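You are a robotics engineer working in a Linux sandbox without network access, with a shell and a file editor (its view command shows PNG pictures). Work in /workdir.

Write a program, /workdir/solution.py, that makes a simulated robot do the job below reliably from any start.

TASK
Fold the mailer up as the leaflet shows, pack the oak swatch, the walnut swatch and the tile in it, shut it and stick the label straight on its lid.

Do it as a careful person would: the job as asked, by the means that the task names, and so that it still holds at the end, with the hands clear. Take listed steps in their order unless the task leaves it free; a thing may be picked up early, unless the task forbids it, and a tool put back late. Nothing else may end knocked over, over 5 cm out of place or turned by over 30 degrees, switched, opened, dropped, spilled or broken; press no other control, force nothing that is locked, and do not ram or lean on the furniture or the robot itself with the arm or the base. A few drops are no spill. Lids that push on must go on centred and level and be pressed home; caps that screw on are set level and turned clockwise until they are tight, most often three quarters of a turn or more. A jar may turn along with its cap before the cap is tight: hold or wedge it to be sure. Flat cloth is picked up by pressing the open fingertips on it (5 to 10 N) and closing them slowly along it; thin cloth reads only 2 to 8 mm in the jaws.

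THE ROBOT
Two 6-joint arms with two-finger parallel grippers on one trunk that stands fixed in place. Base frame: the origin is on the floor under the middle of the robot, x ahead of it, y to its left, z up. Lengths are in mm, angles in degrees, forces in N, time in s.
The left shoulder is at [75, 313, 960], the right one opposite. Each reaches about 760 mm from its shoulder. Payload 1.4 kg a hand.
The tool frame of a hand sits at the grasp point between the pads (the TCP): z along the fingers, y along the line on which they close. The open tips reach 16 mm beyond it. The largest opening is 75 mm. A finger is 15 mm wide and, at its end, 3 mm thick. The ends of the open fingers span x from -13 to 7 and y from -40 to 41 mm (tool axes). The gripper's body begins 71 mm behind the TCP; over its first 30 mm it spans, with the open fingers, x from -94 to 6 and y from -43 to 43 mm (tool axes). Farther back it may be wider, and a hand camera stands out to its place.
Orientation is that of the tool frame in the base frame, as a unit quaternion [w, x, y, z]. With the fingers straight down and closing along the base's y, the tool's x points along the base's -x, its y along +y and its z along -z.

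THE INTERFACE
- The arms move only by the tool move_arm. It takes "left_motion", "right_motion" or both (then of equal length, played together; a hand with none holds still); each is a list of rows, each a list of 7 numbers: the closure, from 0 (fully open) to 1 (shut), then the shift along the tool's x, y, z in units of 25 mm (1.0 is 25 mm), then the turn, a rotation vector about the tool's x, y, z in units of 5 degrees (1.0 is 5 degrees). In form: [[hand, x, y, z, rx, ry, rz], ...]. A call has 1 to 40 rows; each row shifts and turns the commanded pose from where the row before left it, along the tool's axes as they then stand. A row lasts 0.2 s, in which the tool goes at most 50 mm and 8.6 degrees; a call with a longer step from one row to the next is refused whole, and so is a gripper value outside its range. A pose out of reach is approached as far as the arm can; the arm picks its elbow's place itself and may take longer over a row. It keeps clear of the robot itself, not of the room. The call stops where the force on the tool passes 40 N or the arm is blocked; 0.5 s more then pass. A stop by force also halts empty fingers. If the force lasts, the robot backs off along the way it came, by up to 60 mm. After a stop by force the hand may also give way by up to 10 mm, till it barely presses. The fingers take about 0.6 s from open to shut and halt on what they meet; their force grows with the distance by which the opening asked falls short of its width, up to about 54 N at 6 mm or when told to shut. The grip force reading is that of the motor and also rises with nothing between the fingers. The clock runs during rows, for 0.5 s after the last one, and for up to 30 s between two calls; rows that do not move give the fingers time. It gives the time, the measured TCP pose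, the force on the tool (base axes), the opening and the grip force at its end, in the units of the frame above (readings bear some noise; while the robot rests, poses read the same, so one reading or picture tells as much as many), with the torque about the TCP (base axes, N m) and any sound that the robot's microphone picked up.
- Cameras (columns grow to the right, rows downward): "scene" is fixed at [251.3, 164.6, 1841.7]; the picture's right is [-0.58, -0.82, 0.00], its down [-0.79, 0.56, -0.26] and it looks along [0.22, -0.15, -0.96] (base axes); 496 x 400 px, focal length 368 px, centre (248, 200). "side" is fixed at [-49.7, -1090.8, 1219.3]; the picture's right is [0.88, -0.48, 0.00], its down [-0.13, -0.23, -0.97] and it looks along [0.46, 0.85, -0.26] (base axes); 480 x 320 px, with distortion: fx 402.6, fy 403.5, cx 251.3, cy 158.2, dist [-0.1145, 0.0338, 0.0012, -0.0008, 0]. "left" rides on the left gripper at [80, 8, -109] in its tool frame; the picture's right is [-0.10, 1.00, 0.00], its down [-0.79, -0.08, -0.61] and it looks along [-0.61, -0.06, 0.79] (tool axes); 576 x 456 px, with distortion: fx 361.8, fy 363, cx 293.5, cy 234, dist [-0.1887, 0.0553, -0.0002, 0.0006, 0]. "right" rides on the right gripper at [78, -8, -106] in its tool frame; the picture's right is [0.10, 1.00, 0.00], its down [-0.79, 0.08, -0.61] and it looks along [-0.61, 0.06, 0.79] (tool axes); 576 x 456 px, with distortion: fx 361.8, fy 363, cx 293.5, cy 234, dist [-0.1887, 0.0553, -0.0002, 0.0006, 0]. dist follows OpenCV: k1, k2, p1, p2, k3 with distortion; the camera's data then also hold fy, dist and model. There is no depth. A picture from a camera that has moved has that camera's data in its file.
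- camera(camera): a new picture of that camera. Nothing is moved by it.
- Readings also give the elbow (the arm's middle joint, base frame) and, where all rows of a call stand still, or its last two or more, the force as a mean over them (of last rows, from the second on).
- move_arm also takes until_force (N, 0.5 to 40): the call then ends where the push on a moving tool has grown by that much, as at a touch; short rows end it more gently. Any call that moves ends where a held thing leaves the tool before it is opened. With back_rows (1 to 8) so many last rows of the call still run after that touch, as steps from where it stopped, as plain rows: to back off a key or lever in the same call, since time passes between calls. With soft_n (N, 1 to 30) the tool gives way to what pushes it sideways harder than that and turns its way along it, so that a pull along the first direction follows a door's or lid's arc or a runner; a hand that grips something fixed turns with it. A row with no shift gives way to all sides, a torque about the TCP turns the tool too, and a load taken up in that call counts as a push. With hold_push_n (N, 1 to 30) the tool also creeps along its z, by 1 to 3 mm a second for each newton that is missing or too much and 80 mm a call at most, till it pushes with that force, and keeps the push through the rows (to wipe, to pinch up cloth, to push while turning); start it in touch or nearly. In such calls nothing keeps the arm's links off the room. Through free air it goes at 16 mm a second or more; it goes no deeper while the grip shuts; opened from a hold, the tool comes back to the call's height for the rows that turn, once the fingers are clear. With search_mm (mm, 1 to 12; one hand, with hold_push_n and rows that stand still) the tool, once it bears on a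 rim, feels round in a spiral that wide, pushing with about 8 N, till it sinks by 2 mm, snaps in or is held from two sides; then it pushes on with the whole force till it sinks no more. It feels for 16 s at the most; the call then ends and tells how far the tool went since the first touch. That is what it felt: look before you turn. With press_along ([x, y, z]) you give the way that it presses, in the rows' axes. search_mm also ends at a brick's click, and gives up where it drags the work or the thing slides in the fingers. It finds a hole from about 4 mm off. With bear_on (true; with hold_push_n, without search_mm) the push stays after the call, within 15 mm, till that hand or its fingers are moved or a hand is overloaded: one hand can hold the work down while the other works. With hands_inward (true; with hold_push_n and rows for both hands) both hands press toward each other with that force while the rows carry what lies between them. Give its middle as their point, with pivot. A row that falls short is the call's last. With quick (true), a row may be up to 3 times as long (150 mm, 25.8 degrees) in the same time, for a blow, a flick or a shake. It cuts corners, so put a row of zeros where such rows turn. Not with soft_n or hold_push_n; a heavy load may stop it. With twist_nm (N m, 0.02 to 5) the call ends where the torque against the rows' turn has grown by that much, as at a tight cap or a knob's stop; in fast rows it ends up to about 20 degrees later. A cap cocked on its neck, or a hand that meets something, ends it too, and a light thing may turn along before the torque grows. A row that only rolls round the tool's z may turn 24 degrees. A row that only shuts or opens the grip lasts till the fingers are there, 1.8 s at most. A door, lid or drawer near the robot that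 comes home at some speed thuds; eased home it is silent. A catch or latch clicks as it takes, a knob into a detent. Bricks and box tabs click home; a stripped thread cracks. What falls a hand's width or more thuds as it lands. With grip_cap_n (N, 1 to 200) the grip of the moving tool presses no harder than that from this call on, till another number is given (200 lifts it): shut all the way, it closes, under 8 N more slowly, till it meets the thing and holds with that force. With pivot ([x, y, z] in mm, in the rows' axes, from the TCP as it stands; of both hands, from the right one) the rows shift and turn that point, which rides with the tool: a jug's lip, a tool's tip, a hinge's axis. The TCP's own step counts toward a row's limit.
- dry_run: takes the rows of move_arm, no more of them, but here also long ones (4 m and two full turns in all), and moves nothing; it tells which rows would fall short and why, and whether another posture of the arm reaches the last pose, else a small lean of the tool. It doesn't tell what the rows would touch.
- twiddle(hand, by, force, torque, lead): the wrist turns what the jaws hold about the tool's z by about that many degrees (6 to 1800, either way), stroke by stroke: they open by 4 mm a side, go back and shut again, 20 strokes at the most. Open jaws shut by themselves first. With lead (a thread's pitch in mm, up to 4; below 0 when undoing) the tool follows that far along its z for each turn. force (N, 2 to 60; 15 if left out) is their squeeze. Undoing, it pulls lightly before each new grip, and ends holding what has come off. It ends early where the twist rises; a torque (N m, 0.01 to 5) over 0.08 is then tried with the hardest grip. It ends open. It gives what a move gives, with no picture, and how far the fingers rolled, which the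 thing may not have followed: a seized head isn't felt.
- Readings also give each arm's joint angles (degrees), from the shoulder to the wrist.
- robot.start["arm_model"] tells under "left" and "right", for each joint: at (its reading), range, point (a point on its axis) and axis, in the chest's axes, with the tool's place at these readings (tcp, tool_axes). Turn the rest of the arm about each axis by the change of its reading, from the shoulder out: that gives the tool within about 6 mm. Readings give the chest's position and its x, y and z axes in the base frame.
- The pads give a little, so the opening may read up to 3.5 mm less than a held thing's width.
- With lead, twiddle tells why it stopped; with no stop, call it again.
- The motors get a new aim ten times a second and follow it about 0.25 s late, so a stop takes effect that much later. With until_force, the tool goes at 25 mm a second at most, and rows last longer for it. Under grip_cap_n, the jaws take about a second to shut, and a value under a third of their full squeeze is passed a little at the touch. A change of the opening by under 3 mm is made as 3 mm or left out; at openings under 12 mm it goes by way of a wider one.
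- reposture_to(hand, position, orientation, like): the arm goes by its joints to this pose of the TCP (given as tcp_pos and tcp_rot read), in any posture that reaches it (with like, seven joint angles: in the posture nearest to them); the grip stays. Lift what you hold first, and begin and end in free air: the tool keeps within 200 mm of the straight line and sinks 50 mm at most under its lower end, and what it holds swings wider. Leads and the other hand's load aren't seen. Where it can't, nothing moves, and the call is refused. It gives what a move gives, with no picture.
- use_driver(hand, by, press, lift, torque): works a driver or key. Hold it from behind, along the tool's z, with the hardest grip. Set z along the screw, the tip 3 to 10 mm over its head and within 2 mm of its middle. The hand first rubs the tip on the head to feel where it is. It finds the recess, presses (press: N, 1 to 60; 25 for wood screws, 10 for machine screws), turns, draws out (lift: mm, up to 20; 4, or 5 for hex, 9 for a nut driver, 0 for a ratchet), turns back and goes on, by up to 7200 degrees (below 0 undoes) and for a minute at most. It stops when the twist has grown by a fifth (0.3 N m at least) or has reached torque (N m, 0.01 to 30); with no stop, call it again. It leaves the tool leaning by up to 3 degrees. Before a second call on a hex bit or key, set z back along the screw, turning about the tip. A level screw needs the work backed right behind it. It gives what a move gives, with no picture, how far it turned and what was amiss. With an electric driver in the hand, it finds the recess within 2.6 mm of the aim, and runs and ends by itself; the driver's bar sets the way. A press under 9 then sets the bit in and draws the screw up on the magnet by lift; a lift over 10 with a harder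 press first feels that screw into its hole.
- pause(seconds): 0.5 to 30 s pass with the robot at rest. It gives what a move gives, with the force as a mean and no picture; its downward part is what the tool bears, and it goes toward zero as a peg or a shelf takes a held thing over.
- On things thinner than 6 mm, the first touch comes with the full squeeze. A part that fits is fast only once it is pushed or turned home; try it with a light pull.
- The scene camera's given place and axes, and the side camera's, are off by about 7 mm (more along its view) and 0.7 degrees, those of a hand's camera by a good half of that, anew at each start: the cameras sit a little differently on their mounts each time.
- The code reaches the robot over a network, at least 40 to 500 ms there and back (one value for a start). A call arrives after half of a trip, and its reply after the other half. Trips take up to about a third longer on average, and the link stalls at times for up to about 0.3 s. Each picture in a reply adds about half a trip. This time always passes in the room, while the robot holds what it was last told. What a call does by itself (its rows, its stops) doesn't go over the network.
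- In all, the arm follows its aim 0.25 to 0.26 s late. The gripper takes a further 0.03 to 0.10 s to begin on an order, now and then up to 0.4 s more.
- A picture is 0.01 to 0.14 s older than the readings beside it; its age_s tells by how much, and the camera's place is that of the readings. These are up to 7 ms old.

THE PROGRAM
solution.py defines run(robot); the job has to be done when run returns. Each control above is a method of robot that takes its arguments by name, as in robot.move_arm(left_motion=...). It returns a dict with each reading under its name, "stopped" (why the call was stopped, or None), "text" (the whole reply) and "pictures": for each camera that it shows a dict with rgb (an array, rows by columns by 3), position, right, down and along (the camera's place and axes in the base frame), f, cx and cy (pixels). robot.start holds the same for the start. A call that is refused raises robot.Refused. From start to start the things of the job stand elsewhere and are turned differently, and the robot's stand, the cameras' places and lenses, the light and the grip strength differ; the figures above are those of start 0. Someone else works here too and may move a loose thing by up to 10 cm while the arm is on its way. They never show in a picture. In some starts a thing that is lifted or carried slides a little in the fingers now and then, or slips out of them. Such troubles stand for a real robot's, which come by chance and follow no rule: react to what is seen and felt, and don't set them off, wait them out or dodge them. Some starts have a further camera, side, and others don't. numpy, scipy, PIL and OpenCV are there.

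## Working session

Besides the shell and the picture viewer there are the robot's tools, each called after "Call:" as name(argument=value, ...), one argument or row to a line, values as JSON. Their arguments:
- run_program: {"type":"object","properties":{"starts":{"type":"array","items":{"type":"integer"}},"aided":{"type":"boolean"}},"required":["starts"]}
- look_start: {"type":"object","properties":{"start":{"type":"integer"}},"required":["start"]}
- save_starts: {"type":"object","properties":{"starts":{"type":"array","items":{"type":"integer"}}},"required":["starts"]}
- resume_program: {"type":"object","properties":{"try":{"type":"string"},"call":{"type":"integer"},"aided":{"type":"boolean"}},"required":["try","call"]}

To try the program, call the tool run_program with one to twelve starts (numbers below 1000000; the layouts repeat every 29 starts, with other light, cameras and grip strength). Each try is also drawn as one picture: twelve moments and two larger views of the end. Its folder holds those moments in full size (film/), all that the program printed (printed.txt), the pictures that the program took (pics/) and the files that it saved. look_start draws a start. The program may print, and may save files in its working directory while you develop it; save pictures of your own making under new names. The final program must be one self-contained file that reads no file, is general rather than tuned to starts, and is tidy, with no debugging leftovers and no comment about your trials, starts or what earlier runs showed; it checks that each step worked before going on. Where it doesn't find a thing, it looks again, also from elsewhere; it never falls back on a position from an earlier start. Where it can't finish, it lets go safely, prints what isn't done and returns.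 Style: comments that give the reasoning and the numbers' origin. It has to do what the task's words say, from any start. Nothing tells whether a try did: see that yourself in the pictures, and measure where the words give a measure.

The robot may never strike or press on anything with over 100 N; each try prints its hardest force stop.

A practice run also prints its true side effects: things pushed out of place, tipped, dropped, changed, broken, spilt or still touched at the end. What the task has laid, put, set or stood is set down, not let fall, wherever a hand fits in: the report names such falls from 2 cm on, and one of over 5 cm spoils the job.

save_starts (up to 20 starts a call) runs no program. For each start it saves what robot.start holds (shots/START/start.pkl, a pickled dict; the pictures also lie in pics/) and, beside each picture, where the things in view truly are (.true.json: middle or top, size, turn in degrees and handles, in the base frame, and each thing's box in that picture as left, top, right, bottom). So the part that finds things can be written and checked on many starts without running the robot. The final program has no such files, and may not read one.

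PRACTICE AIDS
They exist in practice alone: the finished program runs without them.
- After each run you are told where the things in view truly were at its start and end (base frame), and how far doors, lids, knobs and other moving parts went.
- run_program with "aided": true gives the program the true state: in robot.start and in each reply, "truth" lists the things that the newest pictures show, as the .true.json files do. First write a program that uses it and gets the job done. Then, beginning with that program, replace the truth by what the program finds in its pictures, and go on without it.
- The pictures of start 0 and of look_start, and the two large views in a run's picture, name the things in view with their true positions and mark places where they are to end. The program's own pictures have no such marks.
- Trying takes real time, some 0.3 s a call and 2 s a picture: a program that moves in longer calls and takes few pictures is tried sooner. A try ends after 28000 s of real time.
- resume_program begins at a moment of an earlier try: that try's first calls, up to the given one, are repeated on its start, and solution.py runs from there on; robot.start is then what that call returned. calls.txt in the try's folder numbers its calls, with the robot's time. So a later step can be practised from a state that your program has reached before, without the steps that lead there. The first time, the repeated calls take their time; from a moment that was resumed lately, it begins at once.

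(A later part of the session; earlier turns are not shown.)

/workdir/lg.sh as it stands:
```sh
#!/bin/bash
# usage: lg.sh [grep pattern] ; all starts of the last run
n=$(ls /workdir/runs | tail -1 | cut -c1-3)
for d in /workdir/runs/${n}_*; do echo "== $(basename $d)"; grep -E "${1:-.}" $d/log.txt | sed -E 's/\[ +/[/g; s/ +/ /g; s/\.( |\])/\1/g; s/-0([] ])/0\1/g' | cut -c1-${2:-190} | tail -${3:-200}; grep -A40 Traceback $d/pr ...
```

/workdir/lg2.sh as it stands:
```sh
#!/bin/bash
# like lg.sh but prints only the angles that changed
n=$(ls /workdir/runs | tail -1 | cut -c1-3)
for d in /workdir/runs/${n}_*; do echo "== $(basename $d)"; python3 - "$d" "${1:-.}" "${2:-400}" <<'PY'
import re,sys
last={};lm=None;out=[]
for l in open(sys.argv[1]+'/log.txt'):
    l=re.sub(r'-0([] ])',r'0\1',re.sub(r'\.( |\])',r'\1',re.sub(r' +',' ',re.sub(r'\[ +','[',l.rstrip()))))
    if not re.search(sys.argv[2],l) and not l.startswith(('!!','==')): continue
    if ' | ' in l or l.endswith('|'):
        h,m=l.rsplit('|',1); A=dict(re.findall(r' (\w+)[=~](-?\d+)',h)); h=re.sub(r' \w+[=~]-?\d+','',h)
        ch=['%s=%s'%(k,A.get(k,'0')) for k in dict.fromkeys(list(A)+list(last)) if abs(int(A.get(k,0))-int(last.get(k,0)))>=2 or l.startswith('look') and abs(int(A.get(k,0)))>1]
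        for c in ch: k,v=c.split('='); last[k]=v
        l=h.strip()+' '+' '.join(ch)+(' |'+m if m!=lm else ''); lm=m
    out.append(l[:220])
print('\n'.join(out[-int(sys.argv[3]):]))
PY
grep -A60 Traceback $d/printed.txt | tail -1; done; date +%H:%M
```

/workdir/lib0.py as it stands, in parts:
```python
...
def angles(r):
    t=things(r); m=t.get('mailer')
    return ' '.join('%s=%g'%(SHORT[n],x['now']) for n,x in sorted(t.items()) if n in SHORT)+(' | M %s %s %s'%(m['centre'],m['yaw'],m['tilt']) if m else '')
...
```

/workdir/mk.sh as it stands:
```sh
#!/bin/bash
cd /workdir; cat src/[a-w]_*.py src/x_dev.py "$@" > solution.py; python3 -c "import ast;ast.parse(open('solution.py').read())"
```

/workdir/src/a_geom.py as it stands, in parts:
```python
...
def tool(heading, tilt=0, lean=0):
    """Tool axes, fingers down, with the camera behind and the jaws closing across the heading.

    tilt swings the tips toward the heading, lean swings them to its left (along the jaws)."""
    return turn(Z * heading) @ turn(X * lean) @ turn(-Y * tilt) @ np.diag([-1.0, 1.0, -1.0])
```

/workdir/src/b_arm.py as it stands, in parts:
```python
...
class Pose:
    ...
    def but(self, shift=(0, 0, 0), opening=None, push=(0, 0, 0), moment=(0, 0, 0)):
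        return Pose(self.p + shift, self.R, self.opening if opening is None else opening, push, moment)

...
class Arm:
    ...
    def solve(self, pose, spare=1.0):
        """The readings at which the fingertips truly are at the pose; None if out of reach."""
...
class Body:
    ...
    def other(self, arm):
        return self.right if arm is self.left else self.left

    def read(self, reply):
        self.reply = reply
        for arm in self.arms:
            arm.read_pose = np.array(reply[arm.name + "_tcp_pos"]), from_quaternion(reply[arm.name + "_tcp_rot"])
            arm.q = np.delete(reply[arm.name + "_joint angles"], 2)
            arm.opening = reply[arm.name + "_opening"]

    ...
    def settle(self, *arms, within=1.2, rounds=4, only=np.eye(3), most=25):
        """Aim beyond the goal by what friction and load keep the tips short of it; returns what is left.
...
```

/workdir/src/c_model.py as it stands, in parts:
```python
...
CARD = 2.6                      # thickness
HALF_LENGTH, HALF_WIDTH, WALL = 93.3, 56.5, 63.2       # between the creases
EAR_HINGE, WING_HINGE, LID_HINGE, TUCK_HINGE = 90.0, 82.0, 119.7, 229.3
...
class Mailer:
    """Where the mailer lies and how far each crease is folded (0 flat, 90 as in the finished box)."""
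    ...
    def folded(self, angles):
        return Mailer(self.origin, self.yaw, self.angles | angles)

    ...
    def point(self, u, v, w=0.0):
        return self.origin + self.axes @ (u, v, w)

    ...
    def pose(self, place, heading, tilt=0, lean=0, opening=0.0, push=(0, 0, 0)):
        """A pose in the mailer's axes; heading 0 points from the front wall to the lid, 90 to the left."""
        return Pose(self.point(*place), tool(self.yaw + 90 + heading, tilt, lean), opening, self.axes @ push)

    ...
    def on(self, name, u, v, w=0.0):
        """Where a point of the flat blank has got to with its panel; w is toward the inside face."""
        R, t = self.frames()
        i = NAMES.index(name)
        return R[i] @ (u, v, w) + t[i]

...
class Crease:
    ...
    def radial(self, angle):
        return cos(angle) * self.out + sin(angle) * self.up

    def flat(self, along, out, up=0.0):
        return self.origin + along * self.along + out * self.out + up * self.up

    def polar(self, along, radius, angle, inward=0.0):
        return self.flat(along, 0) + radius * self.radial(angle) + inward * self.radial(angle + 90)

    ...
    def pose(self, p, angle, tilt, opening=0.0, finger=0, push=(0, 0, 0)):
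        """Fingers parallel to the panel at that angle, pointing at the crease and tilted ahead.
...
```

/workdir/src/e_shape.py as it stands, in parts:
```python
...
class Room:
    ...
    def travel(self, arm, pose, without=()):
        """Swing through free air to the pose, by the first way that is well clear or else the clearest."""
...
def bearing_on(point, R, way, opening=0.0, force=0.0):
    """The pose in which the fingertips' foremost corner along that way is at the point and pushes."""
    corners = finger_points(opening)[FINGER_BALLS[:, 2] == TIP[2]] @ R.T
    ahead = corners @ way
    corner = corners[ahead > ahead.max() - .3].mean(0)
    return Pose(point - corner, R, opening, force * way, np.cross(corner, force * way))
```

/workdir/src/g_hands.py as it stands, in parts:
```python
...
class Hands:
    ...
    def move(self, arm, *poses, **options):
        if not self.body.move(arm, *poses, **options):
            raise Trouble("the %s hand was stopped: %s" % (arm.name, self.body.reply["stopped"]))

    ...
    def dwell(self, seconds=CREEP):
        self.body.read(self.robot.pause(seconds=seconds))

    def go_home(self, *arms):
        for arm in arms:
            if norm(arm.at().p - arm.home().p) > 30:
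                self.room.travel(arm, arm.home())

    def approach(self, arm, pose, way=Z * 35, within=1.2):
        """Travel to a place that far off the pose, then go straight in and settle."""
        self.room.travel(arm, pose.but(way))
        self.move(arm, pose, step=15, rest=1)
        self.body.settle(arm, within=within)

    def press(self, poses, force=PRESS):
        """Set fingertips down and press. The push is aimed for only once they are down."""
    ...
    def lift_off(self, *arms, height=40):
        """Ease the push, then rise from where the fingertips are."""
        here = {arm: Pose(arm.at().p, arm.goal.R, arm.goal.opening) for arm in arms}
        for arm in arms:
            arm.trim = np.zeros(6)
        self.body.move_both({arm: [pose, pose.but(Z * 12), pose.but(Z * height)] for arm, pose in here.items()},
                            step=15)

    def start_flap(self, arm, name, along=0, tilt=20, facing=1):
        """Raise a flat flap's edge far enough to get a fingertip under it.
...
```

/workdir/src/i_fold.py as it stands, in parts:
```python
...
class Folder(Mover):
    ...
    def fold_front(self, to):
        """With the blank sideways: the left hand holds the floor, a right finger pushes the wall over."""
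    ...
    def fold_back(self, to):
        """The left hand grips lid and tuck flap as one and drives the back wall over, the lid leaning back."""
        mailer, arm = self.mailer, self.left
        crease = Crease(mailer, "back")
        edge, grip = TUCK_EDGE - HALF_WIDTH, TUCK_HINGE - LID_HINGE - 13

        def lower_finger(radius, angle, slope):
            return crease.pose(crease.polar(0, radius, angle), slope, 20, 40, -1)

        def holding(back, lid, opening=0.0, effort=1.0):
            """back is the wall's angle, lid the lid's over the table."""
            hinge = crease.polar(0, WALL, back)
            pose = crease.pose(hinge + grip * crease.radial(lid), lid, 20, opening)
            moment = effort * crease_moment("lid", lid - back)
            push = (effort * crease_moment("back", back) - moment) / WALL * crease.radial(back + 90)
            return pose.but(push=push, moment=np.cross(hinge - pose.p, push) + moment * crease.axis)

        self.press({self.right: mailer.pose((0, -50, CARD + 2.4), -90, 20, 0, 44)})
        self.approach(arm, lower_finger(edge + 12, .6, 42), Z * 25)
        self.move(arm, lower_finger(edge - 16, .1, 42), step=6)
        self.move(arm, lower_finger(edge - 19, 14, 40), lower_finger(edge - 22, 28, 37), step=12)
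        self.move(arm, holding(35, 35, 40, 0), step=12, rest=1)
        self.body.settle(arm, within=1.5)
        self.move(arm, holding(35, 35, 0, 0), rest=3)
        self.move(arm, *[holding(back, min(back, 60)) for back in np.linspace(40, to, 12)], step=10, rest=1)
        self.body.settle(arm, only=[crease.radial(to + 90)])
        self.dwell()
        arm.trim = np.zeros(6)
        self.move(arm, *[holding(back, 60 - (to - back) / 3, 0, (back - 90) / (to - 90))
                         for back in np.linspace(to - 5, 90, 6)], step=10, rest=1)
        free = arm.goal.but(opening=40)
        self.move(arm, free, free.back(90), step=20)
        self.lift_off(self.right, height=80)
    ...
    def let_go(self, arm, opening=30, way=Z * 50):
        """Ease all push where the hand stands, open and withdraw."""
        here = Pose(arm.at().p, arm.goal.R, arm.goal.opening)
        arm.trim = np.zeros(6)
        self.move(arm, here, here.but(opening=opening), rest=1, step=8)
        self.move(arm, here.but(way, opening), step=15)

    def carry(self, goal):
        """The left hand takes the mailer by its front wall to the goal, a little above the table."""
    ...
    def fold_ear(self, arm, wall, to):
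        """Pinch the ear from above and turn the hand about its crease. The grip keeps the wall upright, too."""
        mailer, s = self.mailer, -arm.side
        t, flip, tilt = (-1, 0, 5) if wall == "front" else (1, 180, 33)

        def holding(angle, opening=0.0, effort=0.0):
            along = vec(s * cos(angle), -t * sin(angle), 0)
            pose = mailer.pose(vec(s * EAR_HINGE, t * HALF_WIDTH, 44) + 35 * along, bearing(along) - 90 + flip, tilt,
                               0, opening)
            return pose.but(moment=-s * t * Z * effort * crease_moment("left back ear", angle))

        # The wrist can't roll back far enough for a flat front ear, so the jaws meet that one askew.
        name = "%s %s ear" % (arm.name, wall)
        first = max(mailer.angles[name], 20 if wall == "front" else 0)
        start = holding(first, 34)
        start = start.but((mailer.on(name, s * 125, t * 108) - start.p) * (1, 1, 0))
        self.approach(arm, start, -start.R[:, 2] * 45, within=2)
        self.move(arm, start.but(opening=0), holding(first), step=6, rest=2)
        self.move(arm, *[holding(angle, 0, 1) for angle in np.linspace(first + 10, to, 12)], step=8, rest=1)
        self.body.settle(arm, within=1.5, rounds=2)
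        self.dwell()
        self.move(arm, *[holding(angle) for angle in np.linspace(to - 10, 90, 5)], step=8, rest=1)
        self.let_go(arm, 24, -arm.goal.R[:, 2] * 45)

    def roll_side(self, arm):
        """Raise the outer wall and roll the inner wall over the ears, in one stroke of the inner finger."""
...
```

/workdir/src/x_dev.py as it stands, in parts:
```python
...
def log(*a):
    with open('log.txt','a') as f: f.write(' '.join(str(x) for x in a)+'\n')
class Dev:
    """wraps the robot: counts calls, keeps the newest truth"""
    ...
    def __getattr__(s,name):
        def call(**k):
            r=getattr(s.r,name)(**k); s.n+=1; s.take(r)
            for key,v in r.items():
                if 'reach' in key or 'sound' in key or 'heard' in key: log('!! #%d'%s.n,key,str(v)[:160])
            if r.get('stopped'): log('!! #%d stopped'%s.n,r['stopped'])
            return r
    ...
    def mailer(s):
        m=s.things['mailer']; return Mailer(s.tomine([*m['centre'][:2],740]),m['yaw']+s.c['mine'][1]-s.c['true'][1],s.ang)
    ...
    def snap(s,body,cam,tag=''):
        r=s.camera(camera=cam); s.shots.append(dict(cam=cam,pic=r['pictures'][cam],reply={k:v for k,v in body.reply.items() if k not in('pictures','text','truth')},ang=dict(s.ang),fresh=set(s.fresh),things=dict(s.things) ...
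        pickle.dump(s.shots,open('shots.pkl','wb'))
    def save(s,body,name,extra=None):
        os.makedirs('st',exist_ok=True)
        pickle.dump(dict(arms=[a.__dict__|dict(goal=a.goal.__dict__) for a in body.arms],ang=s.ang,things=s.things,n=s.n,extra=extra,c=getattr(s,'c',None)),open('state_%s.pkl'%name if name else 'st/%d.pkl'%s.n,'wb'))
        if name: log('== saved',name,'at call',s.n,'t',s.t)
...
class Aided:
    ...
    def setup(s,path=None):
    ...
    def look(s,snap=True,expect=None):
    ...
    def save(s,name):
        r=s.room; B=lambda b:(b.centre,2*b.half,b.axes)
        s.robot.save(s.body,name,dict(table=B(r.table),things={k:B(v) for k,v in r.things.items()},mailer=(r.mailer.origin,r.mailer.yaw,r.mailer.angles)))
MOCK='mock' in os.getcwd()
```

```bash
cd /workdir && ./lg2.sh 'roll|look|settled|let_go'
```

```text
== 041_start0
#223 settled r [89 32 48] e[-1 1 0] F[1 -1 1] o34 F=82 B=78 RFe=88 LFe=89 RBe=88 LBe=88 lid=-44 tuck=2 | 417 77 742 y-90 t0
#224 roll_side r [89 31 47] e[-1 0 -1] F[-1 1 0] o2  | 418 77 742 y-91 t0
#225 roll_side r [89 23 40] e[-1 3 -1] F[0 -1 10] o2 B=92
#226 roll_side r [92 22 40] e[-2 2 -1] F[-2 1 3] o2 Ro=5 | 418 77 749 y-91 t5
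#230 settled l [-245 -1 12] e[-1 0 0] F[2 -1 0] o0 
#231 roll_side l [-215 0 10] e[1 1 -2] F[-1 0 -1] o0 
#232 roll_side r [89 23 40] e[-1 3 -1] F[2 -2 10] o2 Ro=1 Lo=7 Lt=4 Li=4 | 418 77 742 y-91 t0
#233 roll_side l [-91 3 89] e[3 3 3] F[-2 1 1] o66 LBe=90 Lo=90 Lt=16 Li=13
#234 roll_side l [-72 2 73] e[8 3 1] F[-1 0 0] o66 Lt=46 | 418 77 741 y-90 t0
#235 settled l [-75 1 74] e[5 2 2] F[1 1 2] o66 
#236 roll_side l [-70 1 61] e[1 1 4] F[-2 -2 3] o55 Lt=66 Li=16
#237 settled l [-70 0 59] e[1 1 2] F[0 -1 3] o55 Lt=68 Li=18
#238 roll_side l [-72 2 47] e[2 2 4] F[-1 -1 3] o44 RBe=90 Li=50
#239 settled l [-71 1 44] e[2 2 1] F[-2 -3 2] o44 Li=53
#240 roll_side l [-80 0 30] e[2 1 0] F[1 1 1] o27 Li=86
#240 settled l [-80 0 30] e[2 1 0] F[1 1 1] o27 
#241 roll_side l [-89 1 25] e[1 1 1] F[1 0 4] o9 Li=113 | 418 76 741 y-90 t0
#241 settled l [-89 1 25] e[1 1 1] F[1 0 4] o9 
#242 roll_side l [-89 0 25] e[1 1 1] F[1 1 5] o9 
#244 let_go l [-87 -1 26] e[2 -1 0] F[1 1 0] o30 Lt=60 Li=102 | 418 77 742 y-90 t0
#245 let_go l [-89 -9 90] e[0 -9 -5] F[1 0 -1] o30 LBe=88 Lo=51 Lt=38 Li=67 | 416 76 742 y-89 t0
#246 let_go r [88 30 39] e[0 6 -1] F[0 0 -1] o30 B=78 RBe=88 | 418 76 741 y-88 t0
#247 let_go r [90 27 83] e[1 2 -7] F[0 0 -2] o30 
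#248 roll_side r [90 27 83] e[1 2 -7] F[-1 0 -1] o30 
look F=82 B=78 RFe=88 LFe=88 RBe=88 LBe=88 Lo=51 Lt=38 Li=67 lid=-44 tuck=2
== saved side_left at call 251 t 470.7
#257 settled l [-89 30 46] e[1 -1 -2] F[-1 1 1] o34 LBe=70 Lo=20 Lt=45 Li=81 | 419 52 741 y-92 t0
#258 roll_side l [-86 32 50] e[4 1 1] F[0 0 0] o2 B=73 Lo=9 Lt=28 Li=52 | 430 1 742 y-88 t1
#259 roll_side l [-88 27 40] e[2 -4 -8] F[-1 0 4] o2 Li=62 Lo=0 | 425 2 742 y-88 t1
#260 roll_side l [-93 27 40] e[2 -4 -8] F[0 1 -1] o2 Li=56 | 424 3 742 y-88 t1
#265 settled r [244 0 13] e[0 1 1] F[1 0 -1] o0 
#266 roll_side r [219 0 13] e[3 0 1] F[2 1 0] o0 
#267 roll_side l [-90 26 40] e[0 -5 -8] F[-1 -3 5] o2 Lt=26 Li=64 | 423 5 742 y-88 t0
#268 roll_side r [99 -6 84] e[5 -5 -2] F[1 -1 0] o66 
#269 roll_side r [91 -9 62] e[11 -9 -9] F[1 -1 0] o66 
#270 settled r [79 -1 71] e[0 0 0] F[0 0 0] o66 
#271 roll_side r [71 -1 57] e[0 0 1] F[1 -2 0] o55 
#271 settled r [71 -1 57] e[0 0 1] F[1 -2 0] o55 
#272 roll_side r [71 1 47] e[-3 2 4] F[1 -1 0] o44 
#273 settled r [73 0 44] e[-1 1 1] F[1 -1 1] o44 
#274 roll_side r [77 2 34] e[-4 3 4] F[-1 0 0] o27 
#275 settled r [80 -1 29] e[-1 -1 -1] F[-3 2 -1] o27 
#276 roll_side r [89 -1 23] e[-1 0 -1] F[0 1 1] o9 
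#276 settled r [89 -1 23] e[-1 0 -1] F[0 1 1] o9 
#277 roll_side r [89 0 22] e[-1 0 -2] F[-1 1 -1] o0 
#279 let_go r [88 6 22] e[-1 7 0] F[-1 -1 2] o30 
#280 let_go r [89 3 84] e[0 3 -8] F[0 0 -1] o30 
#281 let_go l [-93 17 37] e[-3 -9 -3] F[0 0 -1] o30 Lo=9 Lt=29 Li=62
#282 let_go l [-93 15 83] e[-3 -11 -7] F[0 0 -1] o30 Lo=13 Li=56 | 423 6 741 y-88 t0
#283 roll_side l [-93 15 83] e[-3 -11 -7] F[0 0 -1] o30 
look F=81 B=73 RFe=88 LFe=88 RBe=87 LBe=71 Lo=13 Lt=29 Li=56 lid=-44 tuck=2
== saved side_right at call 286 t 532.4
01:11
```

```bash
cd /workdir && cat > e23.py <<'EOF'
class J(Aided,Folder): pass
def run(robot):
    j=J(Dev(robot)); j.setup('036_start0/state_fs.pkl'); L,R=j.body.arms; room=j.room
    j.fold_front(155); j.go_home(R,L); j.look(expect=j.mailer.folded({'front':85})); j.save('front')
    j.start_flap(L,'tuck'); j.look(expect=j.mailer.folded({'tuck':13})); j.fold_back(150); room.mailer=j.mailer.folded({'back':82,'lid':-45}); j.go_home(L,R); j.look(); j.save('back')
    j.carry(Mailer((425,70,j.mailer.origin[2]),-90)); j.go_home(L); j.look(); j.save('carried')
    for arm in (R,L):
        o=j.body.other(arm); j.press({o:bearing_on(j.mailer.point(190*arm.side,0,CARD),tool(j.mailer.yaw+90,10),-Z)},12)
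        for wall in ('front','back'):
            j.fold_ear(arm,wall,148); room.mailer=j.mailer.folded({arm.name+' '+wall+' ear':88})
        j.lift_off(o); j.go_home(arm,o); j.look(); j.save('ears_'+arm.name)
    for arm in (L,):
        j.roll_side(arm); room.mailer=j.mailer.folded({arm.name+' '+k:90 for k in('outer','top','inner')}); j.go_home(L,R); j.look(); j.save('side_'+arm.name)
EOF
./mk.sh e23.py && python3 mock.py runs/036_start0/state_fs.pkl
```

```text
!! leeway 3.0 right
#138 fold_ear r [60. 38. 44.] e[0. 0. 0.] F[-0.  1.  0.] o0 F~17 | 413 35 742 y-4 t0
mock ok, t=237
```

Call:
resume_program(
  try="036_start0",
  call=80,
  aided=true,
)

```text
start 0: the program crashed; ended at 425 s after 147 calls; force stops 0; side effects: none; picture: runs/042_start0/film.png
truly, at the start (base frame, mm): mailer middle [438.0, -3.0, 741.0], turned -88.0 degrees; oak swatch middle [640.0, 194.0, 748.0], turned 129.0 degrees; mailer inside top [442.0, -2.0, 743.0], turned -88.0 degrees; walnut swatch middle [683.0, 360.0, 748.0], turned 10.0 degrees; tile middle [446.0, 298.0, 748.0], turned 61.0 degrees; label middle [642.0, -330.0, 815.0], turned -105.0 degrees; mailer front wall middle [350.0, -5.0, 741.0], turned to -0.0 degrees (shut 90.0, open 0.0); mailer right front ear middle [355.0, -120.0, 741.0], turned to -0.0 degrees (shut 90.0, open 0.0); mailer left front ear middle [348.0, 110.0, 741.0], turned to -0.0 degrees (shut 90.0, open 0.0); mailer right outer wall middle [442.0, -127.0, 741.0], turned to -0.0 degrees (shut 90.0, open 0.0); mailer right wall top middle [443.0, -162.0, 741.0], turned to 0.0 degrees (shut 90.0, open 0.0); mailer right inner wall middle [444.0, -197.0, 741.0], turned to 0.0 degrees (shut 90.0, open 0.0); mailer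 left outer wall middle [434.0, 122.0, 741.0], turned to -0.0 degrees (shut 90.0, open 0.0); mailer back wall middle [526.0, 0.0, 741.0], turned to -0.0 degrees (shut 90.0, open 0.0); mailer right back ear middle [528.0, -115.0, 741.0], turned to 0.0 degrees (shut 90.0, open 0.0); mailer left wall top middle [433.0, 157.0, 741.0], turned to 0.0 degrees (shut 90.0, open 0.0)
truly, at the end (base frame, mm): mailer middle [454.0, 66.0, 742.0], turned -102.0 degrees; oak swatch middle [585.0, 346.0, 748.0], turned -175.0 degrees; mailer inside top [458.0, 65.0, 743.0], turned -102.0 degrees; walnut swatch middle [683.0, 360.0, 748.0], turned 10.0 degrees; tile middle [512.0, 419.0, 748.0], turned 13.0 degrees; label middle [642.0, -330.0, 815.0], turned -105.0 degrees; mailer left front ear middle [432.0, 157.0, 777.0], turned to 102.7 degrees (shut 90.0, open 0.0); mailer left inner wall middle [496.0, 255.0, 743.0], turned to 0.6 degrees (shut 90.0, open 0.0); mailer left wall top middle [488.0, 222.0, 742.0], turned to 0.3 degrees (shut 90.0, open 0.0); mailer right inner wall middle [412.0, -124.0, 741.0], turned to 0.3 degrees (shut 90.0, open 0.0); mailer left outer wall middle [481.0, 188.0, 742.0], turned to 0.3 degrees (shut 90.0, open 0.0); mailer front wall middle [390.0, 80.0, 772.0], turned to 73.9 degrees (shut 90.0, open 0.0); mailer right wall top middle [419.0, -90.0, 742.0], turned to -0.3 degrees (shut 90.0, open 0.0); mailer right outer wall middle [427.0, -56.0, 742.0], turned to 0.0 degrees (shut 90.0, open 0.0); mailer right front ear middle [395.0, -14.0, 777.0], turned to 88.7 degrees (shut 90.0, open 0.0); mailer left back ear middle [562.0, 160.0, 749.0], turned to 0.7 degrees (shut 90.0, open 0.0)
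truly, parts that move: mailer front wall turns from 90 (shut) to 0 (open) degrees: -0 at the start, -0 to 158.3 on the way, 73.9 at the end; mailer right front ear turns from 90 (shut) to 0 (open) degrees: -0 at the start, -69.3 to 150.3 on the way, 88.7 at the end; mailer left front ear turns from 90 (shut) to 0 (open) degrees: -0 at the start, -69.3 to 172 on the way, 102.7 at the end; mailer right outer wall turns from 90 (shut) to 0 (open) degrees: -0 at the start, -0.9 to 1.6 on the way, 0 at the end; mailer right wall top turns from 90 (shut) to 0 (open) degrees: 0 at the start, -0.3 to 0.5 on the way, -0.3 at the end; mailer right inner wall turns from 90 (shut) to 0 (open) degrees: 0 at the start, 0 to 0.8 on the way, 0.3 at the end; mailer left outer wall turns from 90 (shut) to 0 (open) degrees: -0 at the start, -5.7 to 0.8 on the way, 0.3 at the end; mailer back wall turns from 90 (shut) to 0 (open) degrees: -0 at the start, -0 to 31.5 on the way, 14.7 at the end
Traceback (most recent call last):
  File "solution.py", line 1480, in run
    j.roll_side(arm); room.mailer=j.mailer.folded({arm.name+' '+k:90 for k in('outer','top','inner')}); j.go_home(L,R); j.look(); j.save('side_'+arm.name)
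    ~~~~~~~~~~~^^^^^
  File "solution.py", line 1344, in roll_side
    self.approach(holder, ear_grip(mailer.angles["back"], 34), Z * 40, within=2)
    ~~~~~~~~~~~~~^^^^^^^^^^^^^^^^^^^^^^^^^^^^^^^^^^^^^^^^^^^^^^^^^^^^^^^^^^^^^^^
  File "solution.py", line 987, in approach
    self.room.travel(arm, pose.but(way))
    ~~~~~~~~~~~~~~~~^^^^^^^^^^^^^^^^^^^^
  File "solution.py", line 916, in travel
    raise Trouble("no free way for the %s hand" % arm.name)
<run_path>.Trouble: no free way for the right hand
```

```bash
cd /workdir && ./lg2.sh 'look|fold_front|fold_back|settled r .* o20' | head -30;  ./lg2.sh 'roll|settled|let_go' 26
```

```text
== 042_start0
#91 fold_front r [32 -89 18] e[1 -2 2] F[-1 0 0] o45 F=16 | 413 35 741 y-4 t0
#92 fold_front r [33 -15 37] e[1 -3 9] F[-3 -5 7] o20 F=137 RFe=-5 LFe=-5
#96 settled r [34 -8 30] e[2 4 2] F[-2 -9 13] o20 F=150 RFe=-38 LFe=-38
#98 fold_front r [36 -66 96] e[4 -1 -7] F[0 1 -1] o35 F=90
look F=90 RFe=-37 LFe=-37 | 412 35 741 y-4 t0
== saved front at call 102 t 166.8
look F=90 RFe=-37 LFe=-37 tuck=19 | 412 37 742 y-4 t0
#123 fold_back l [8 258 18] e[2 0 0] F[1 1 0] o40  | 412 37 741 y-4 t0
#124 fold_back l [8 232 109] e[1 2 -7] F[0 1 -3] o40 B=15 lid=11 tuck=23
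#125 fold_back l [15 203 92] e[9 14 -2] F[1 5 0] o40 lid=14 | 412 37 741 y-5 t0
#130 fold_back l [10 187 98] e[4 -3 4] F[2 6 3] o2 B=13 lid=36 tuck=-15 | 412 36 741 y-4 t0
#131 fold_back l [5 34 112] e[-1 -17 -7] F[8 4 3] o2 B=30 lid=104 tuck=-76 | 409 38 741 y-2 t0
#136 fold_back l [0 132 127] e[-6 -1 -1] F[-2 0 1] o2 B=17 lid=67 tuck=-45 | 407 39 741 y-2 t0
#137 fold_back l [-31 197 177] e[-7 0 -5] F[-1 0 -2] o40 B=19 lid=52 tuck=-36
look F=90 B=19 RFe=-37 LFe=-37 lid=52 tuck=-36
== saved back at call 141 t 242.0
look F=90 B=19 RFe=-37 LFe=-37 lid=50 tuck=-36 | 414 76 741 y-89 t0
== saved carried at call 157 t 268.8
look F=92 B=13 RFe=89 LFe=-37 lid=49 tuck=-36 | 410 78 742 y-90 t0
== saved ears_right at call 192 t 346.0
look F=74 B=15 RFe=89 LFe=103 lid=48 tuck=-36 | 454 66 742 y-102 t0
== saved ears_left at call 227 t 424.5
<run_path>.Trouble: no free way for the right hand
01:15
== 042_start0
== saved back at call 141 t 242.0
#146 settled l [-49 -63 39] e[1 0 -1] F[1 0 0] o40 B=19 lid=52 tuck=-36 | 407 39 741 y-2 t0
#151 settled l [-50 -56 45] e[0 0 -1] F[0 1 1] o3 F=86 | 417 76 745 y-89 t3
#154 let_go l [-52 -67 36] e[-2 -8 -2] F[0 0 -1] o30 F=90 | 414 76 741 y-89 t0
#155 let_go l [-53 -69 84] e[-3 -10 -4] F[-1 -1 -2] o30 lid=50
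== saved carried at call 157 t 268.8
#161 settled l [-190 7 8] e[0 0 -2] F[0 1 0] o0 
#166 settled r [117 -76 43] e[-1 1 -1] F[0 -1 0] o34 F=82 RFe=-32 | 414 76 742 y-89 t0
#170 settled r [56 -44 50] e[-4 -6 6] F[-3 -3 7] o2 F=93 RFe=150 Ro=2 Lo=-6 Lt=2 Li=3 | 405 77 744 y-92 t1
#173 let_go r [86 -22 46] e[1 3 -2] F[0 2 1] o24 RFe=89 Ro=0 Lo=0 Lt=0 Li=0 | 407 76 742 y-92 t0
#174 let_go r [89 -27 86] e[3 2 -7] F[0 1 0] o24 
#180 settled r [127 106 44] e[2 1 0] F[1 -6 1] o34  | 410 78 741 y-90 t0
#184 settled r [60 39 44] e[0 1 0] F[2 -2 0] o0 B=13 | 410 78 742 y-90 t0
#187 let_go r [85 29 36] e[2 4 -2] F[1 -1 0] o24 
#188 let_go r [84 6 71] e[1 6 -4] F[-2 3 -2] o24 
== saved ears_right at call 192 t 346.0
#196 settled r [190 8 10] e[0 1 0] F[1 -2 0] o0 
#203 settled l [-118 -15 53] e[0 60 9] F[-2 -3 6] o34 F=85 LFe=-44 | 462 64 742 y-105 t0
#207 settled l [-50 -5 42] e[11 33 -2] F[1 3 0] o0 F=57 LFe=172 | 460 64 742 y-104 t0
#210 let_go l [-98 -3 41] e[-12 -10 0] F[-2 -2 1] o24 LFe=143 | 456 65 741 y-103 t0
#211 let_go l [-91 -6 79] e[-5 -10 -7] F[-1 -1 -1] o24 F=73 LFe=105 | 456 65 742 y-103 t0
#215 settled l [-124 107 42] e[1 0 -2] F[0 -1 -1] o34 LFe=103
#219 settled l [-57 42 46] e[3 4 2] F[-1 -1 4] o0 F=88 LFe=134 | 456 65 741 y-103 t0
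#222 let_go l [-97 13 37] e[-5 -5 -2] F[1 0 0] o24 F=66 LFe=148
#223 let_go l [-97 -14 72] e[-4 -7 -5] F[0 2 -1] o24 F=73 LFe=105 | 454 66 741 y-102 t0
== saved ears_left at call 227 t 424.5
<run_path>.Trouble: no free way for the right hand
01:15
```

```bash
cd /workdir && python3 - <<'EOF'
s=open('src/i_fold.py').read()
a=s.index('        def lower_finger('); b=s.index('        def holding(back')
s=s[:a]+'''        def lower_finger(point, slope, opening=70):
            return crease.pose(point, slope, 20, opening, -1)

'''+s[b:]
a=s.index('        self.approach(arm, lower_finger(edge + 12'); b=s.index('        self.move(arm, *[holding(back, min(back, 60))')
s=s[:a]+'''        # Along the table the fingertip passes clear under the tuck crease, in whose groove it would catch.
        self.approach(arm, lower_finger(crease.flat(0, edge + 12, 2), 55), Z * 25)
        self.move(arm, lower_finger(crease.flat(0, WALL + grip - 3, 1), 55), step=8, rest=1)
        self.body.settle(arm, within=2, rounds=2)
        spot = crease.polar(0, WALL, 18) + grip * crease.radial(32)
        self.move(arm, lower_finger(spot, 35), lower_finger(spot, 35, 0), step=8, rest=2)
'''+s[b:]
s=s.replace('''[holding(back, min(back, 60)) for back in np.linspace(40, to, 12)]''','''[holding(back, min(back + 10, 60)) for back in np.linspace(30, to, 13)]''')
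s=s.replace("TUCK_HINGE - LID_HINGE - 13","TUCK_HINGE - LID_HINGE - 14")
a=s.index("        # The wrist can't roll back"); b=s.index("        start = start.but((mailer.on(name")
s=s[:a]+'''        # Where the wrist can't roll back as far as the ear stands, the jaws meet it askew.
        name = "%s %s ear" % (arm.name, wall)
        first = next((angle for angle in np.arange(mailer.angles[name], to, 5)
                      if arm.solve(holding(angle), spare=6) is not None), to)
        start = holding(first, 34 + .4 * (first - mailer.angles[name]))
'''+s[b:]
open('src/i_fold.py','w').write(s)
EOF
cat > e23.py <<'EOF'
class J(Aided,Folder): pass
def run(robot):
    j=J(Dev(robot)); j.setup('042_start0/state_front.pkl'); L,R=j.body.arms; room=j.room
    j.start_flap(L,'tuck'); j.look(expect=j.mailer.folded({'tuck':13})); j.fold_back(148); room.mailer=j.mailer.folded({'back':82,'lid':-45}); j.go_home(L,R); j.look(); j.save('back')
    assert MOCK or j.mailer.angles['back']>70
    j.carry(Mailer((425,70,j.mailer.origin[2]),-90)); j.go_home(L); j.look(); j.save('carried')
    for arm in (R,L):
        o=j.body.other(arm); j.press({o:bearing_on(j.mailer.point(190*arm.side,0,CARD),tool(j.mailer.yaw+90,10),-Z)},12)
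        for wall in ('front','back'):
            j.fold_ear(arm,wall,148); room.mailer=j.mailer.folded({arm.name+' '+wall+' ear':88})
        j.lift_off(o); j.go_home(arm,o); j.look(); j.save('ears_'+arm.name)
    for arm in (L,):
        j.roll_side(arm); room.mailer=j.mailer.folded({arm.name+' '+k:90 for k in('outer','top','inner')}); j.go_home(L,R); j.look(); j.save('side_'+arm.name)
EOF
./mk.sh e23.py && python3 mock.py runs/042_start0/state_front.pkl
```

```text
!! leeway 3.0 right
#146 fold_ear r [60. 38. 44.] e[0. 0. 0.] F[-0.  1.  0.] o0 F~90 RFe~-37 LFe~-37 | 412 35 741 y-4 t0
mock ok, t=211
```

Call:
resume_program(
  try="042_start0",
  call=102,
  aided=true,
)

```text
start 0: the program ran to its end; ended at 476 s after 150 calls; force stops 0; side effects: none; picture: runs/043_start0/film.png
truly, at the start (base frame, mm): mailer middle [438.0, -3.0, 741.0], turned -88.0 degrees; oak swatch middle [640.0, 194.0, 748.0], turned 129.0 degrees; mailer inside top [442.0, -2.0, 743.0], turned -88.0 degrees; walnut swatch middle [683.0, 360.0, 748.0], turned 10.0 degrees; tile middle [446.0, 298.0, 748.0], turned 61.0 degrees; label middle [642.0, -330.0, 815.0], turned -105.0 degrees; mailer front wall middle [350.0, -5.0, 741.0], turned to -0.0 degrees (shut 90.0, open 0.0); mailer right front ear middle [355.0, -120.0, 741.0], turned to -0.0 degrees (shut 90.0, open 0.0); mailer left front ear middle [348.0, 110.0, 741.0], turned to -0.0 degrees (shut 90.0, open 0.0); mailer right outer wall middle [442.0, -127.0, 741.0], turned to -0.0 degrees (shut 90.0, open 0.0); mailer right wall top middle [443.0, -162.0, 741.0], turned to 0.0 degrees (shut 90.0, open 0.0); mailer right inner wall middle [444.0, -197.0, 741.0], turned to 0.0 degrees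 (shut 90.0, open 0.0); mailer left outer wall middle [434.0, 122.0, 741.0], turned to -0.0 degrees (shut 90.0, open 0.0); mailer back wall middle [526.0, 0.0, 741.0], turned to -0.0 degrees (shut 90.0, open 0.0); mailer right back ear middle [528.0, -115.0, 741.0], turned to 0.0 degrees (shut 90.0, open 0.0); mailer left wall top middle [433.0, 157.0, 741.0], turned to 0.0 degrees (shut 90.0, open 0.0)
truly, at the end (base frame, mm): mailer middle [419.0, 74.0, 741.0], turned -90.0 degrees; oak swatch middle [585.0, 346.0, 748.0], turned -175.0 degrees; mailer inside top [423.0, 74.0, 743.0], turned -90.0 degrees; walnut swatch middle [683.0, 360.0, 748.0], turned 10.0 degrees; tile middle [512.0, 419.0, 748.0], turned 13.0 degrees; label middle [642.0, -330.0, 815.0], turned -105.0 degrees; mailer left wall top middle [419.0, 206.0, 794.0], turned to 41.6 degrees (shut 90.0, open 0.0); mailer left inner wall middle [419.0, 177.0, 810.0], turned to 64.2 degrees (shut 90.0, open 0.0); mailer left front ear middle [388.0, 164.0, 771.0], turned to 88.2 degrees (shut 90.0, open 0.0); mailer left outer wall middle [419.0, 187.0, 766.0], turned to 51.3 degrees (shut 90.0, open 0.0); mailer left back ear middle [459.0, 165.0, 777.0], turned to 87.9 degrees (shut 90.0, open 0.0); mailer left lid wing middle [538.0, 179.0, 832.0], turned to 0.3 degrees (shut 90.0, open 0.0); mailer right inner wall middle [419.0, -120.0, 743.0], turned to 0.3 degrees (shut 90.0, open 0.0); mailer front wall middle [363.0, 74.0, 773.0], turned to 91.2 degrees (shut 90.0, open 0.0); mailer right wall top middle [419.0, -86.0, 742.0], turned to 0.2 degrees (shut 90.0, open 0.0); mailer right outer wall middle [419.0, -51.0, 742.0], turned to 0.7 degrees (shut 90.0, open 0.0)
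truly, parts that move: mailer front wall turns from 90 (shut) to 0 (open) degrees: -0 at the start, -0 to 158.3 on the way, 91.2 at the end; mailer right front ear turns from 90 (shut) to 0 (open) degrees: -0 at the start, -69.3 to 148.3 on the way, 87.9 at the end; mailer left front ear turns from 90 (shut) to 0 (open) degrees: -0 at the start, -69.3 to 148.5 on the way, 88.2 at the end; mailer right outer wall turns from 90 (shut) to 0 (open) degrees: -0 at the start, -5.3 to 4.4 on the way, 0.7 at the end; mailer right wall top turns from 90 (shut) to 0 (open) degrees: 0 at the start, -0.3 to 1.5 on the way, 0.2 at the end; mailer right inner wall turns from 90 (shut) to 0 (open) degrees: 0 at the start, 0 to 2.5 on the way, 0.3 at the end; mailer left outer wall turns from 90 (shut) to 0 (open) degrees: -0 at the start, -5.2 to 90.4 on the way, 51.3 at the end; mailer back wall turns from 90 (shut) to 0 (open) degrees: -0 at the start, -0 to 140.7 on the way, 75.7 at the end
```

```bash
cd /workdir && ./lg2.sh 'look|fold_back|settled l .* o(70|2)' | head -24;  ./lg2.sh 'roll|settled|let_go|look' 26
```

```text
== 043_start0
look F=90 RFe=-37 LFe=-37 tuck=19 | 412 36 742 y-4 t0
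#121 settled l [7 270 25] e[0 0 -1] F[0 0 0] o70  | 412 36 741 y-4 t0
#122 fold_back l [10 197 22] e[4 12 -3] F[3 4 0] o70 B=4 lid=6 tuck=34
#124 settled l [9 190 25] e[2 5 0] F[-1 6 1] o70 B=2 tuck=43
#125 fold_back l [5 191 76] e[-1 -9 3] F[1 1 0] o2 B=24 lid=9 tuck=3
#126 fold_back l [4 50 122] e[-3 -2 2] F[2 8 6] o2 B=140 LBe=-11 lid=-79 tuck=0 | 412 35 741 y-4 t0
#126 settled l [4 50 122] e[-3 -2 2] F[2 8 6] o2 
#128 fold_back l [4 133 124] e[-3 3 -4] F[0 0 -1] o2 B=83 lid=-41 tuck=2
#129 fold_back l [-31 195 178] e[-7 0 -5] F[1 0 -1] o40 B=76 LBe=-1 tuck=9
look F=90 B=75 RFe=-37 LFe=-37 lid=-42 tuck=9
== saved back at call 133 t 235.5
#143 settled l [-51 -56 46] e[-1 1 0] F[2 4 -2] o2 F=85 B=72 | 416 71 748 y-89 t6
look F=88 B=72 RFe=-37 LFe=-37 lid=-42 tuck=9 | 412 73 741 y-89 t0
== saved carried at call 149 t 262.3
look F=89 B=76 RFe=88 LFe=-37 RBe=88 lid=-43 tuck=9 | 415 73 742 y-88 t0
== saved ears_right at call 185 t 339.4
#197 settled l [-57 -40 43] e[3 -2 -1] F[3 -1 2] o2 F=91 B=74 LFe=148 | 411 72 742 y-87 t0
#210 settled l [-59 34 49] e[1 -4 5] F[0 -4 7] o2 B=89 LFe=88 LBe=148 | 411 72 741 y-87 t0
look F=92 B=76 RFe=88 LFe=88 RBe=88 LBe=88 lid=-44 tuck=9 | 417 72 742 y-89 t0
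== saved ears_left at call 218 t 414.5
#240 settled l [-81 0 29] e[0 1 -1] F[-1 -1 2] o26 B=92 LFe=90 LBe=90 Lo=89 Lt=75 Li=81 | 419 71 741 y-90 t0
!! #242 stopped stopped in row 2 (left hand): the held thing left the tool; the commanded pose is now the measured one
look F=91 B=76 RFe=88 LFe=88 RBe=88 LBe=88 Lo=51 Lt=42 Li=64 lid=-44 tuck=9 | 419 74 741 y-90 t0
== 043_start0
#223 roll_side r [89 32 49] e[-1 -1 -1] F[1 0 0] o2 RBe=90 | 418 71 741 y-90 t0
#224 roll_side r [89 22 41] e[-1 1 0] F[0 0 10] o2 B=92 | 418 71 742 y-90 t0
#225 roll_side r [93 21 40] e[-1 1 -1] F[-2 -1 4] o2 Ro=4 | 418 71 748 y-90 t4
#229 settled l [-245 -1 12] e[-1 0 0] F[0 -1 1] o0 
#230 roll_side l [-216 -1 9] e[0 0 -3] F[-3 2 -2] o0 
#231 roll_side r [89 22 41] e[-1 2 0] F[2 -2 11] o2 Lo=6 Lt=4 Li=3 Ro=0 | 418 71 742 y-90 t0
#232 roll_side l [-90 1 90] e[4 2 4] F[-2 1 2] o66 LFe=90 LBe=90 Lo=90 Lt=15 Li=13 | 419 71 742 y-90 t0
#233 roll_side l [-71 0 73] e[8 1 2] F[0 0 0] o66 Lt=46 | 419 71 741 y-90 t0
#234 settled l [-75 0 73] e[4 1 1] F[-1 1 1] o66 
#235 roll_side l [-70 0 60] e[2 0 3] F[-2 -1 2] o55 Lt=66 Li=17
#236 settled l [-70 0 57] e[2 0 1] F[-1 -1 3] o55 Li=20
#237 roll_side l [-71 1 45] e[2 2 2] F[-2 -2 3] o44 Lt=68 Li=52
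#238 settled l [-71 1 44] e[2 1 1] F[0 0 4] o44 
#239 roll_side l [-82 1 31] e[-1 2 1] F[2 1 2] o25 Lt=76 Li=81
#240 settled l [-81 0 29] e[0 1 -1] F[-1 -1 2] o26 
#241 roll_side l [-88 0 28] e[2 1 4] F[0 0 5] o10 Lt=69 Li=110 | 419 70 741 y-90 t0
!! #242 stopped stopped in row 2 (left hand): the held thing left the tool; the commanded pose is now the measured one
#242 settled l [-88 -1 21] e[0 0 0] F[0 -1 -1] o10  | 420 71 742 y-89 t0
#243 roll_side l [-91 -2 22] e[-1 -1 -3] F[1 -1 -2] o9 Lt=71 | 419 73 742 y-89 t0
#245 let_go l [-90 -1 21] e[2 0 0] F[2 1 1] o30 Lt=65 Li=99 | 419 75 742 y-90 t1
#246 let_go l [-91 -3 90] e[1 -1 -2] F[1 -1 -1] o30 LFe=88 LBe=88 Lo=51 Lt=42 Li=64 | 417 75 743 y-89 t1
#247 let_go r [87 21 40] e[1 -1 -1] F[1 -1 0] o30 B=76 RBe=88 | 419 74 741 y-90 t0
#248 let_go r [90 19 82] e[4 -4 -8] F[2 -2 -2] o30 
#249 roll_side r [90 19 83] e[4 -3 -7] F[0 0 -1] o30 
look F=91 B=76 RFe=88 LFe=88 RBe=88 LBe=88 Lo=51 Lt=42 Li=64 lid=-44 tuck=9
== saved side_left at call 252 t 475.4
01:23
```

```bash
cd /workdir && cat > e24.py <<'EOF'
class J(Aided,Folder): pass
def run(robot):
    j=J(Dev(robot)); j.setup('043_start0/st/243.pkl'); L,R=j.body.arms; room=j.room
    p=L.goal.but(opening=0)
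    for cap,f in ((14,8),(14,14),(14,20),(10,20),(7,20),(4,20)):
        log('cap',cap,f); j.body.move(L,p.but(push=-Z*f),rest=4,grip_cap_n=cap); log('grip',j.body.reply['left_finger_force'], [ (k,v) for k,v in j.body.reply.items() if not k.startswith(('left_','right_','chest','truth','pictures','text','t','stopped'))])
    j.dwell(); j.let_go(L,30,Z*70); j.let_go(R); j.go_home(L,R); j.look()
EOF
./mk.sh e24.py
```

```text
(no output)
```

Call:
resume_program(
  try="043_start0",
  call=243,
  aided=true,
)

```text
start 0: the program ran to its end; ended at 486 s after 14 calls; force stops 0; side effects: none; picture: runs/044_start0/film.png
truly, at the start (base frame, mm): mailer middle [438.0, -3.0, 741.0], turned -88.0 degrees; oak swatch middle [640.0, 194.0, 748.0], turned 129.0 degrees; mailer inside top [442.0, -2.0, 743.0], turned -88.0 degrees; walnut swatch middle [683.0, 360.0, 748.0], turned 10.0 degrees; tile middle [446.0, 298.0, 748.0], turned 61.0 degrees; label middle [642.0, -330.0, 815.0], turned -105.0 degrees; mailer front wall middle [350.0, -5.0, 741.0], turned to -0.0 degrees (shut 90.0, open 0.0); mailer right front ear middle [355.0, -120.0, 741.0], turned to -0.0 degrees (shut 90.0, open 0.0); mailer left front ear middle [348.0, 110.0, 741.0], turned to -0.0 degrees (shut 90.0, open 0.0); mailer right outer wall middle [442.0, -127.0, 741.0], turned to -0.0 degrees (shut 90.0, open 0.0); mailer right wall top middle [443.0, -162.0, 741.0], turned to 0.0 degrees (shut 90.0, open 0.0); mailer right inner wall middle [444.0, -197.0, 741.0], turned to 0.0 degrees (shut 90.0, open 0.0); mailer left outer wall middle [434.0, 122.0, 741.0], turned to -0.0 degrees (shut 90.0, open 0.0); mailer back wall middle [526.0, 0.0, 741.0], turned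 to -0.0 degrees (shut 90.0, open 0.0); mailer right back ear middle [528.0, -115.0, 741.0], turned to 0.0 degrees (shut 90.0, open 0.0); mailer left wall top middle [433.0, 157.0, 741.0], turned to 0.0 degrees (shut 90.0, open 0.0)
truly, at the end (base frame, mm): mailer middle [417.0, 74.0, 741.0], turned -89.0 degrees; oak swatch middle [585.0, 346.0, 748.0], turned -175.0 degrees; mailer inside top [421.0, 74.0, 743.0], turned -89.0 degrees; walnut swatch middle [683.0, 360.0, 748.0], turned 10.0 degrees; tile middle [512.0, 419.0, 748.0], turned 13.0 degrees; label middle [642.0, -330.0, 815.0], turned -105.0 degrees; mailer left wall top middle [416.0, 164.0, 805.0], turned to 76.8 degrees (shut 90.0, open 0.0); mailer left front ear middle [385.0, 163.0, 771.0], turned to 89.5 degrees (shut 90.0, open 0.0); mailer left outer wall middle [416.0, 167.0, 773.0], turned to 89.7 degrees (shut 90.0, open 0.0); mailer left inner wall middle [416.0, 160.0, 775.0], turned to 102.3 degrees (shut 90.0, open 0.0); mailer left back ear middle [451.0, 165.0, 775.0], turned to 89.6 degrees (shut 90.0, open 0.0); mailer left lid wing middle [522.0, 181.0, 839.0], turned to 0.3 degrees (shut 90.0, open 0.0); mailer right inner wall middle [421.0, -120.0, 742.0], turned to 0.2 degrees (shut 90.0, open 0.0); mailer front wall middle [361.0, 73.0, 773.0], turned to 91.2 degrees (shut 90.0, open 0.0); mailer right wall top middle [420.0, -86.0, 742.0], turned to -0.3 degrees (shut 90.0, open 0.0); mailer back wall middle [478.0, 75.0, 773.0], turned to 82.9 degrees (shut 90.0, open 0.0)
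truly, parts that move: mailer front wall turns from 90 (shut) to 0 (open) degrees: -0 at the start, -0 to 92.1 on the way, 91.2 at the end; mailer right front ear turns from 90 (shut) to 0 (open) degrees: -0 at the start, -37.3 to 148.3 on the way, 87.8 at the end; mailer left front ear turns from 90 (shut) to 0 (open) degrees: -0 at the start, -37.3 to 148.5 on the way, 89.5 at the end; mailer right outer wall turns from 90 (shut) to 0 (open) degrees: -0 at the start, -5.3 to 4.4 on the way, 0.5 at the end; mailer right wall top turns from 90 (shut) to 0 (open) degrees: 0 at the start, -0.3 to 1.5 on the way, -0.3 at the end; mailer right inner wall turns from 90 (shut) to 0 (open) degrees: 0 at the start, 0 to 2.5 on the way, 0.2 at the end; mailer left outer wall turns from 90 (shut) to 0 (open) degrees: -0 at the start, -5.2 to 90.4 on the way, 89.7 at the end; mailer back wall turns from 90 (shut) to 0 (open) degrees: -0 at the start, -0 to 140.7 on the way, 82.9 at the end
```

```bash
cd /workdir && ./lg2.sh
```

```text
== 044_start0
cap 14 8
#244 run l [-91 -2 23] e[-1 -1 -2] F[1 2 9] o9 F=91 B=92 RFe=88 LFe=90 RBe=90 LBe=90 Lo=90 Lt=71 Li=109 lid=-44 tuck=9 | 419 74 742 y-89 t0
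grip 17.7 [("left joints allow a turn about the tool's z of", [140.0, -100.0]), ('stops so far', 1)]
cap 14 14
#245 run l [-90 -1 23] e[0 -1 -1] F[0 0 14] o9 
grip 18.3 [("left joints allow a turn about the tool's z of", [140.0, -100.0]), ('stops so far', 1)]
cap 14 20
#246 run l [-91 -1 24] e[-1 0 0] F[0 -1 21] o9 
grip 18.0 [("left joints allow a turn about the tool's z of", [140.0, -100.0]), ('stops so far', 1)]
cap 10 20
#247 run l [-91 -1 21] e[-1 -1 -3] F[0 0 18] o9 Lt=74 Li=106
grip 11.8 [("left joints allow a turn about the tool's z of", [140.0, -100.0]), ('stops so far', 1)]
cap 7 20
#248 run l [-91 -5 10] e[-1 -5 -14] F[2 2 10] o10 Lt=77 Li=103 | 418 74 742 y-89 t0
grip 6.7 [("left joints allow a turn about the tool's z of", [140.0, -100.0]), ('stops so far', 1)]
cap 4 20
#249 run l [-91 -5 10] e[-1 -5 -14] F[1 3 10] o10  | 417 74 742 y-89 t0
grip 6.3 [("left joints allow a turn about the tool's z of", [140.0, -100.0]), ('stops so far', 1)]
#251 let_go l [-92 -9 6] e[-1 -2 -4] F[0 0 0] o30 
#252 let_go l [-92 -8 77] e[0 -2 -3] F[0 0 -3] o30 
#253 let_go r [87 21 39] e[0 -1 -1] F[0 -1 1] o30 RBe=88 | 417 74 741 y-89 t0
#254 let_go r [90 18 81] e[3 -4 -9] F[0 0 -1] o30 
look F=91 B=83 RFe=88 LFe=90 RBe=88 LBe=90 Lo=90 Lt=77 Li=102 lid=-44 tuck=9
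01:28
```

```bash
cd /workdir && python3 - <<'EOF'
s=open('src/x_dev.py').read()
s=s.replace("""            if r.get('stopped'): log(""","""            for line in str(r.get('text','')).splitlines():
                if re.search(r'click|thud|crack|heard|sound|microph',line): log('!! #%d'%s.n,line[:140])
            if r.get('stopped'): log(""")
open('src/x_dev.py','w').write(s)
EOF
cat > e24.py <<'EOF'
class J(Aided,Folder): pass
def run(robot):
    j=J(Dev(robot)); j.setup('043_start0/st/243.pkl'); L,R=j.body.arms; room=j.room
    p=L.goal.but(opening=0)
    for cap,f in ((10,8),(10,20),(7,20)):
        j.body.move(L,p.but(push=-Z*f),rest=4,grip_cap_n=cap)
    log([l[:60] for l in j.body.reply['text'].splitlines() if not l.startswith(('left_','right_','chest'))][:12])
    j.let_go(L,30,Z*70); j.move(L,L.goal,grip_cap_n=200); j.look(); M=j.mailer
    for v in (25,-25):
        j.press({L:bearing_on(M.point(-88,v,67),tool(M.yaw+90,5,0),-Z,0)},10)
        for f in (15,20,25): j.move(L,L.goal.but(push=-Z*f),rest=3)
        j.lift_off(L)
    j.let_go(R); j.go_home(R); j.look(); M=j.mailer
    room.travel(L,M.pose((-20,-20,110),50,10,0,70)); j.robot.snap(j.body,'left')
    j.go_home(L); j.look(); j.save('one')
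EOF
./mk.sh e24.py
```

```text
(no output)
```

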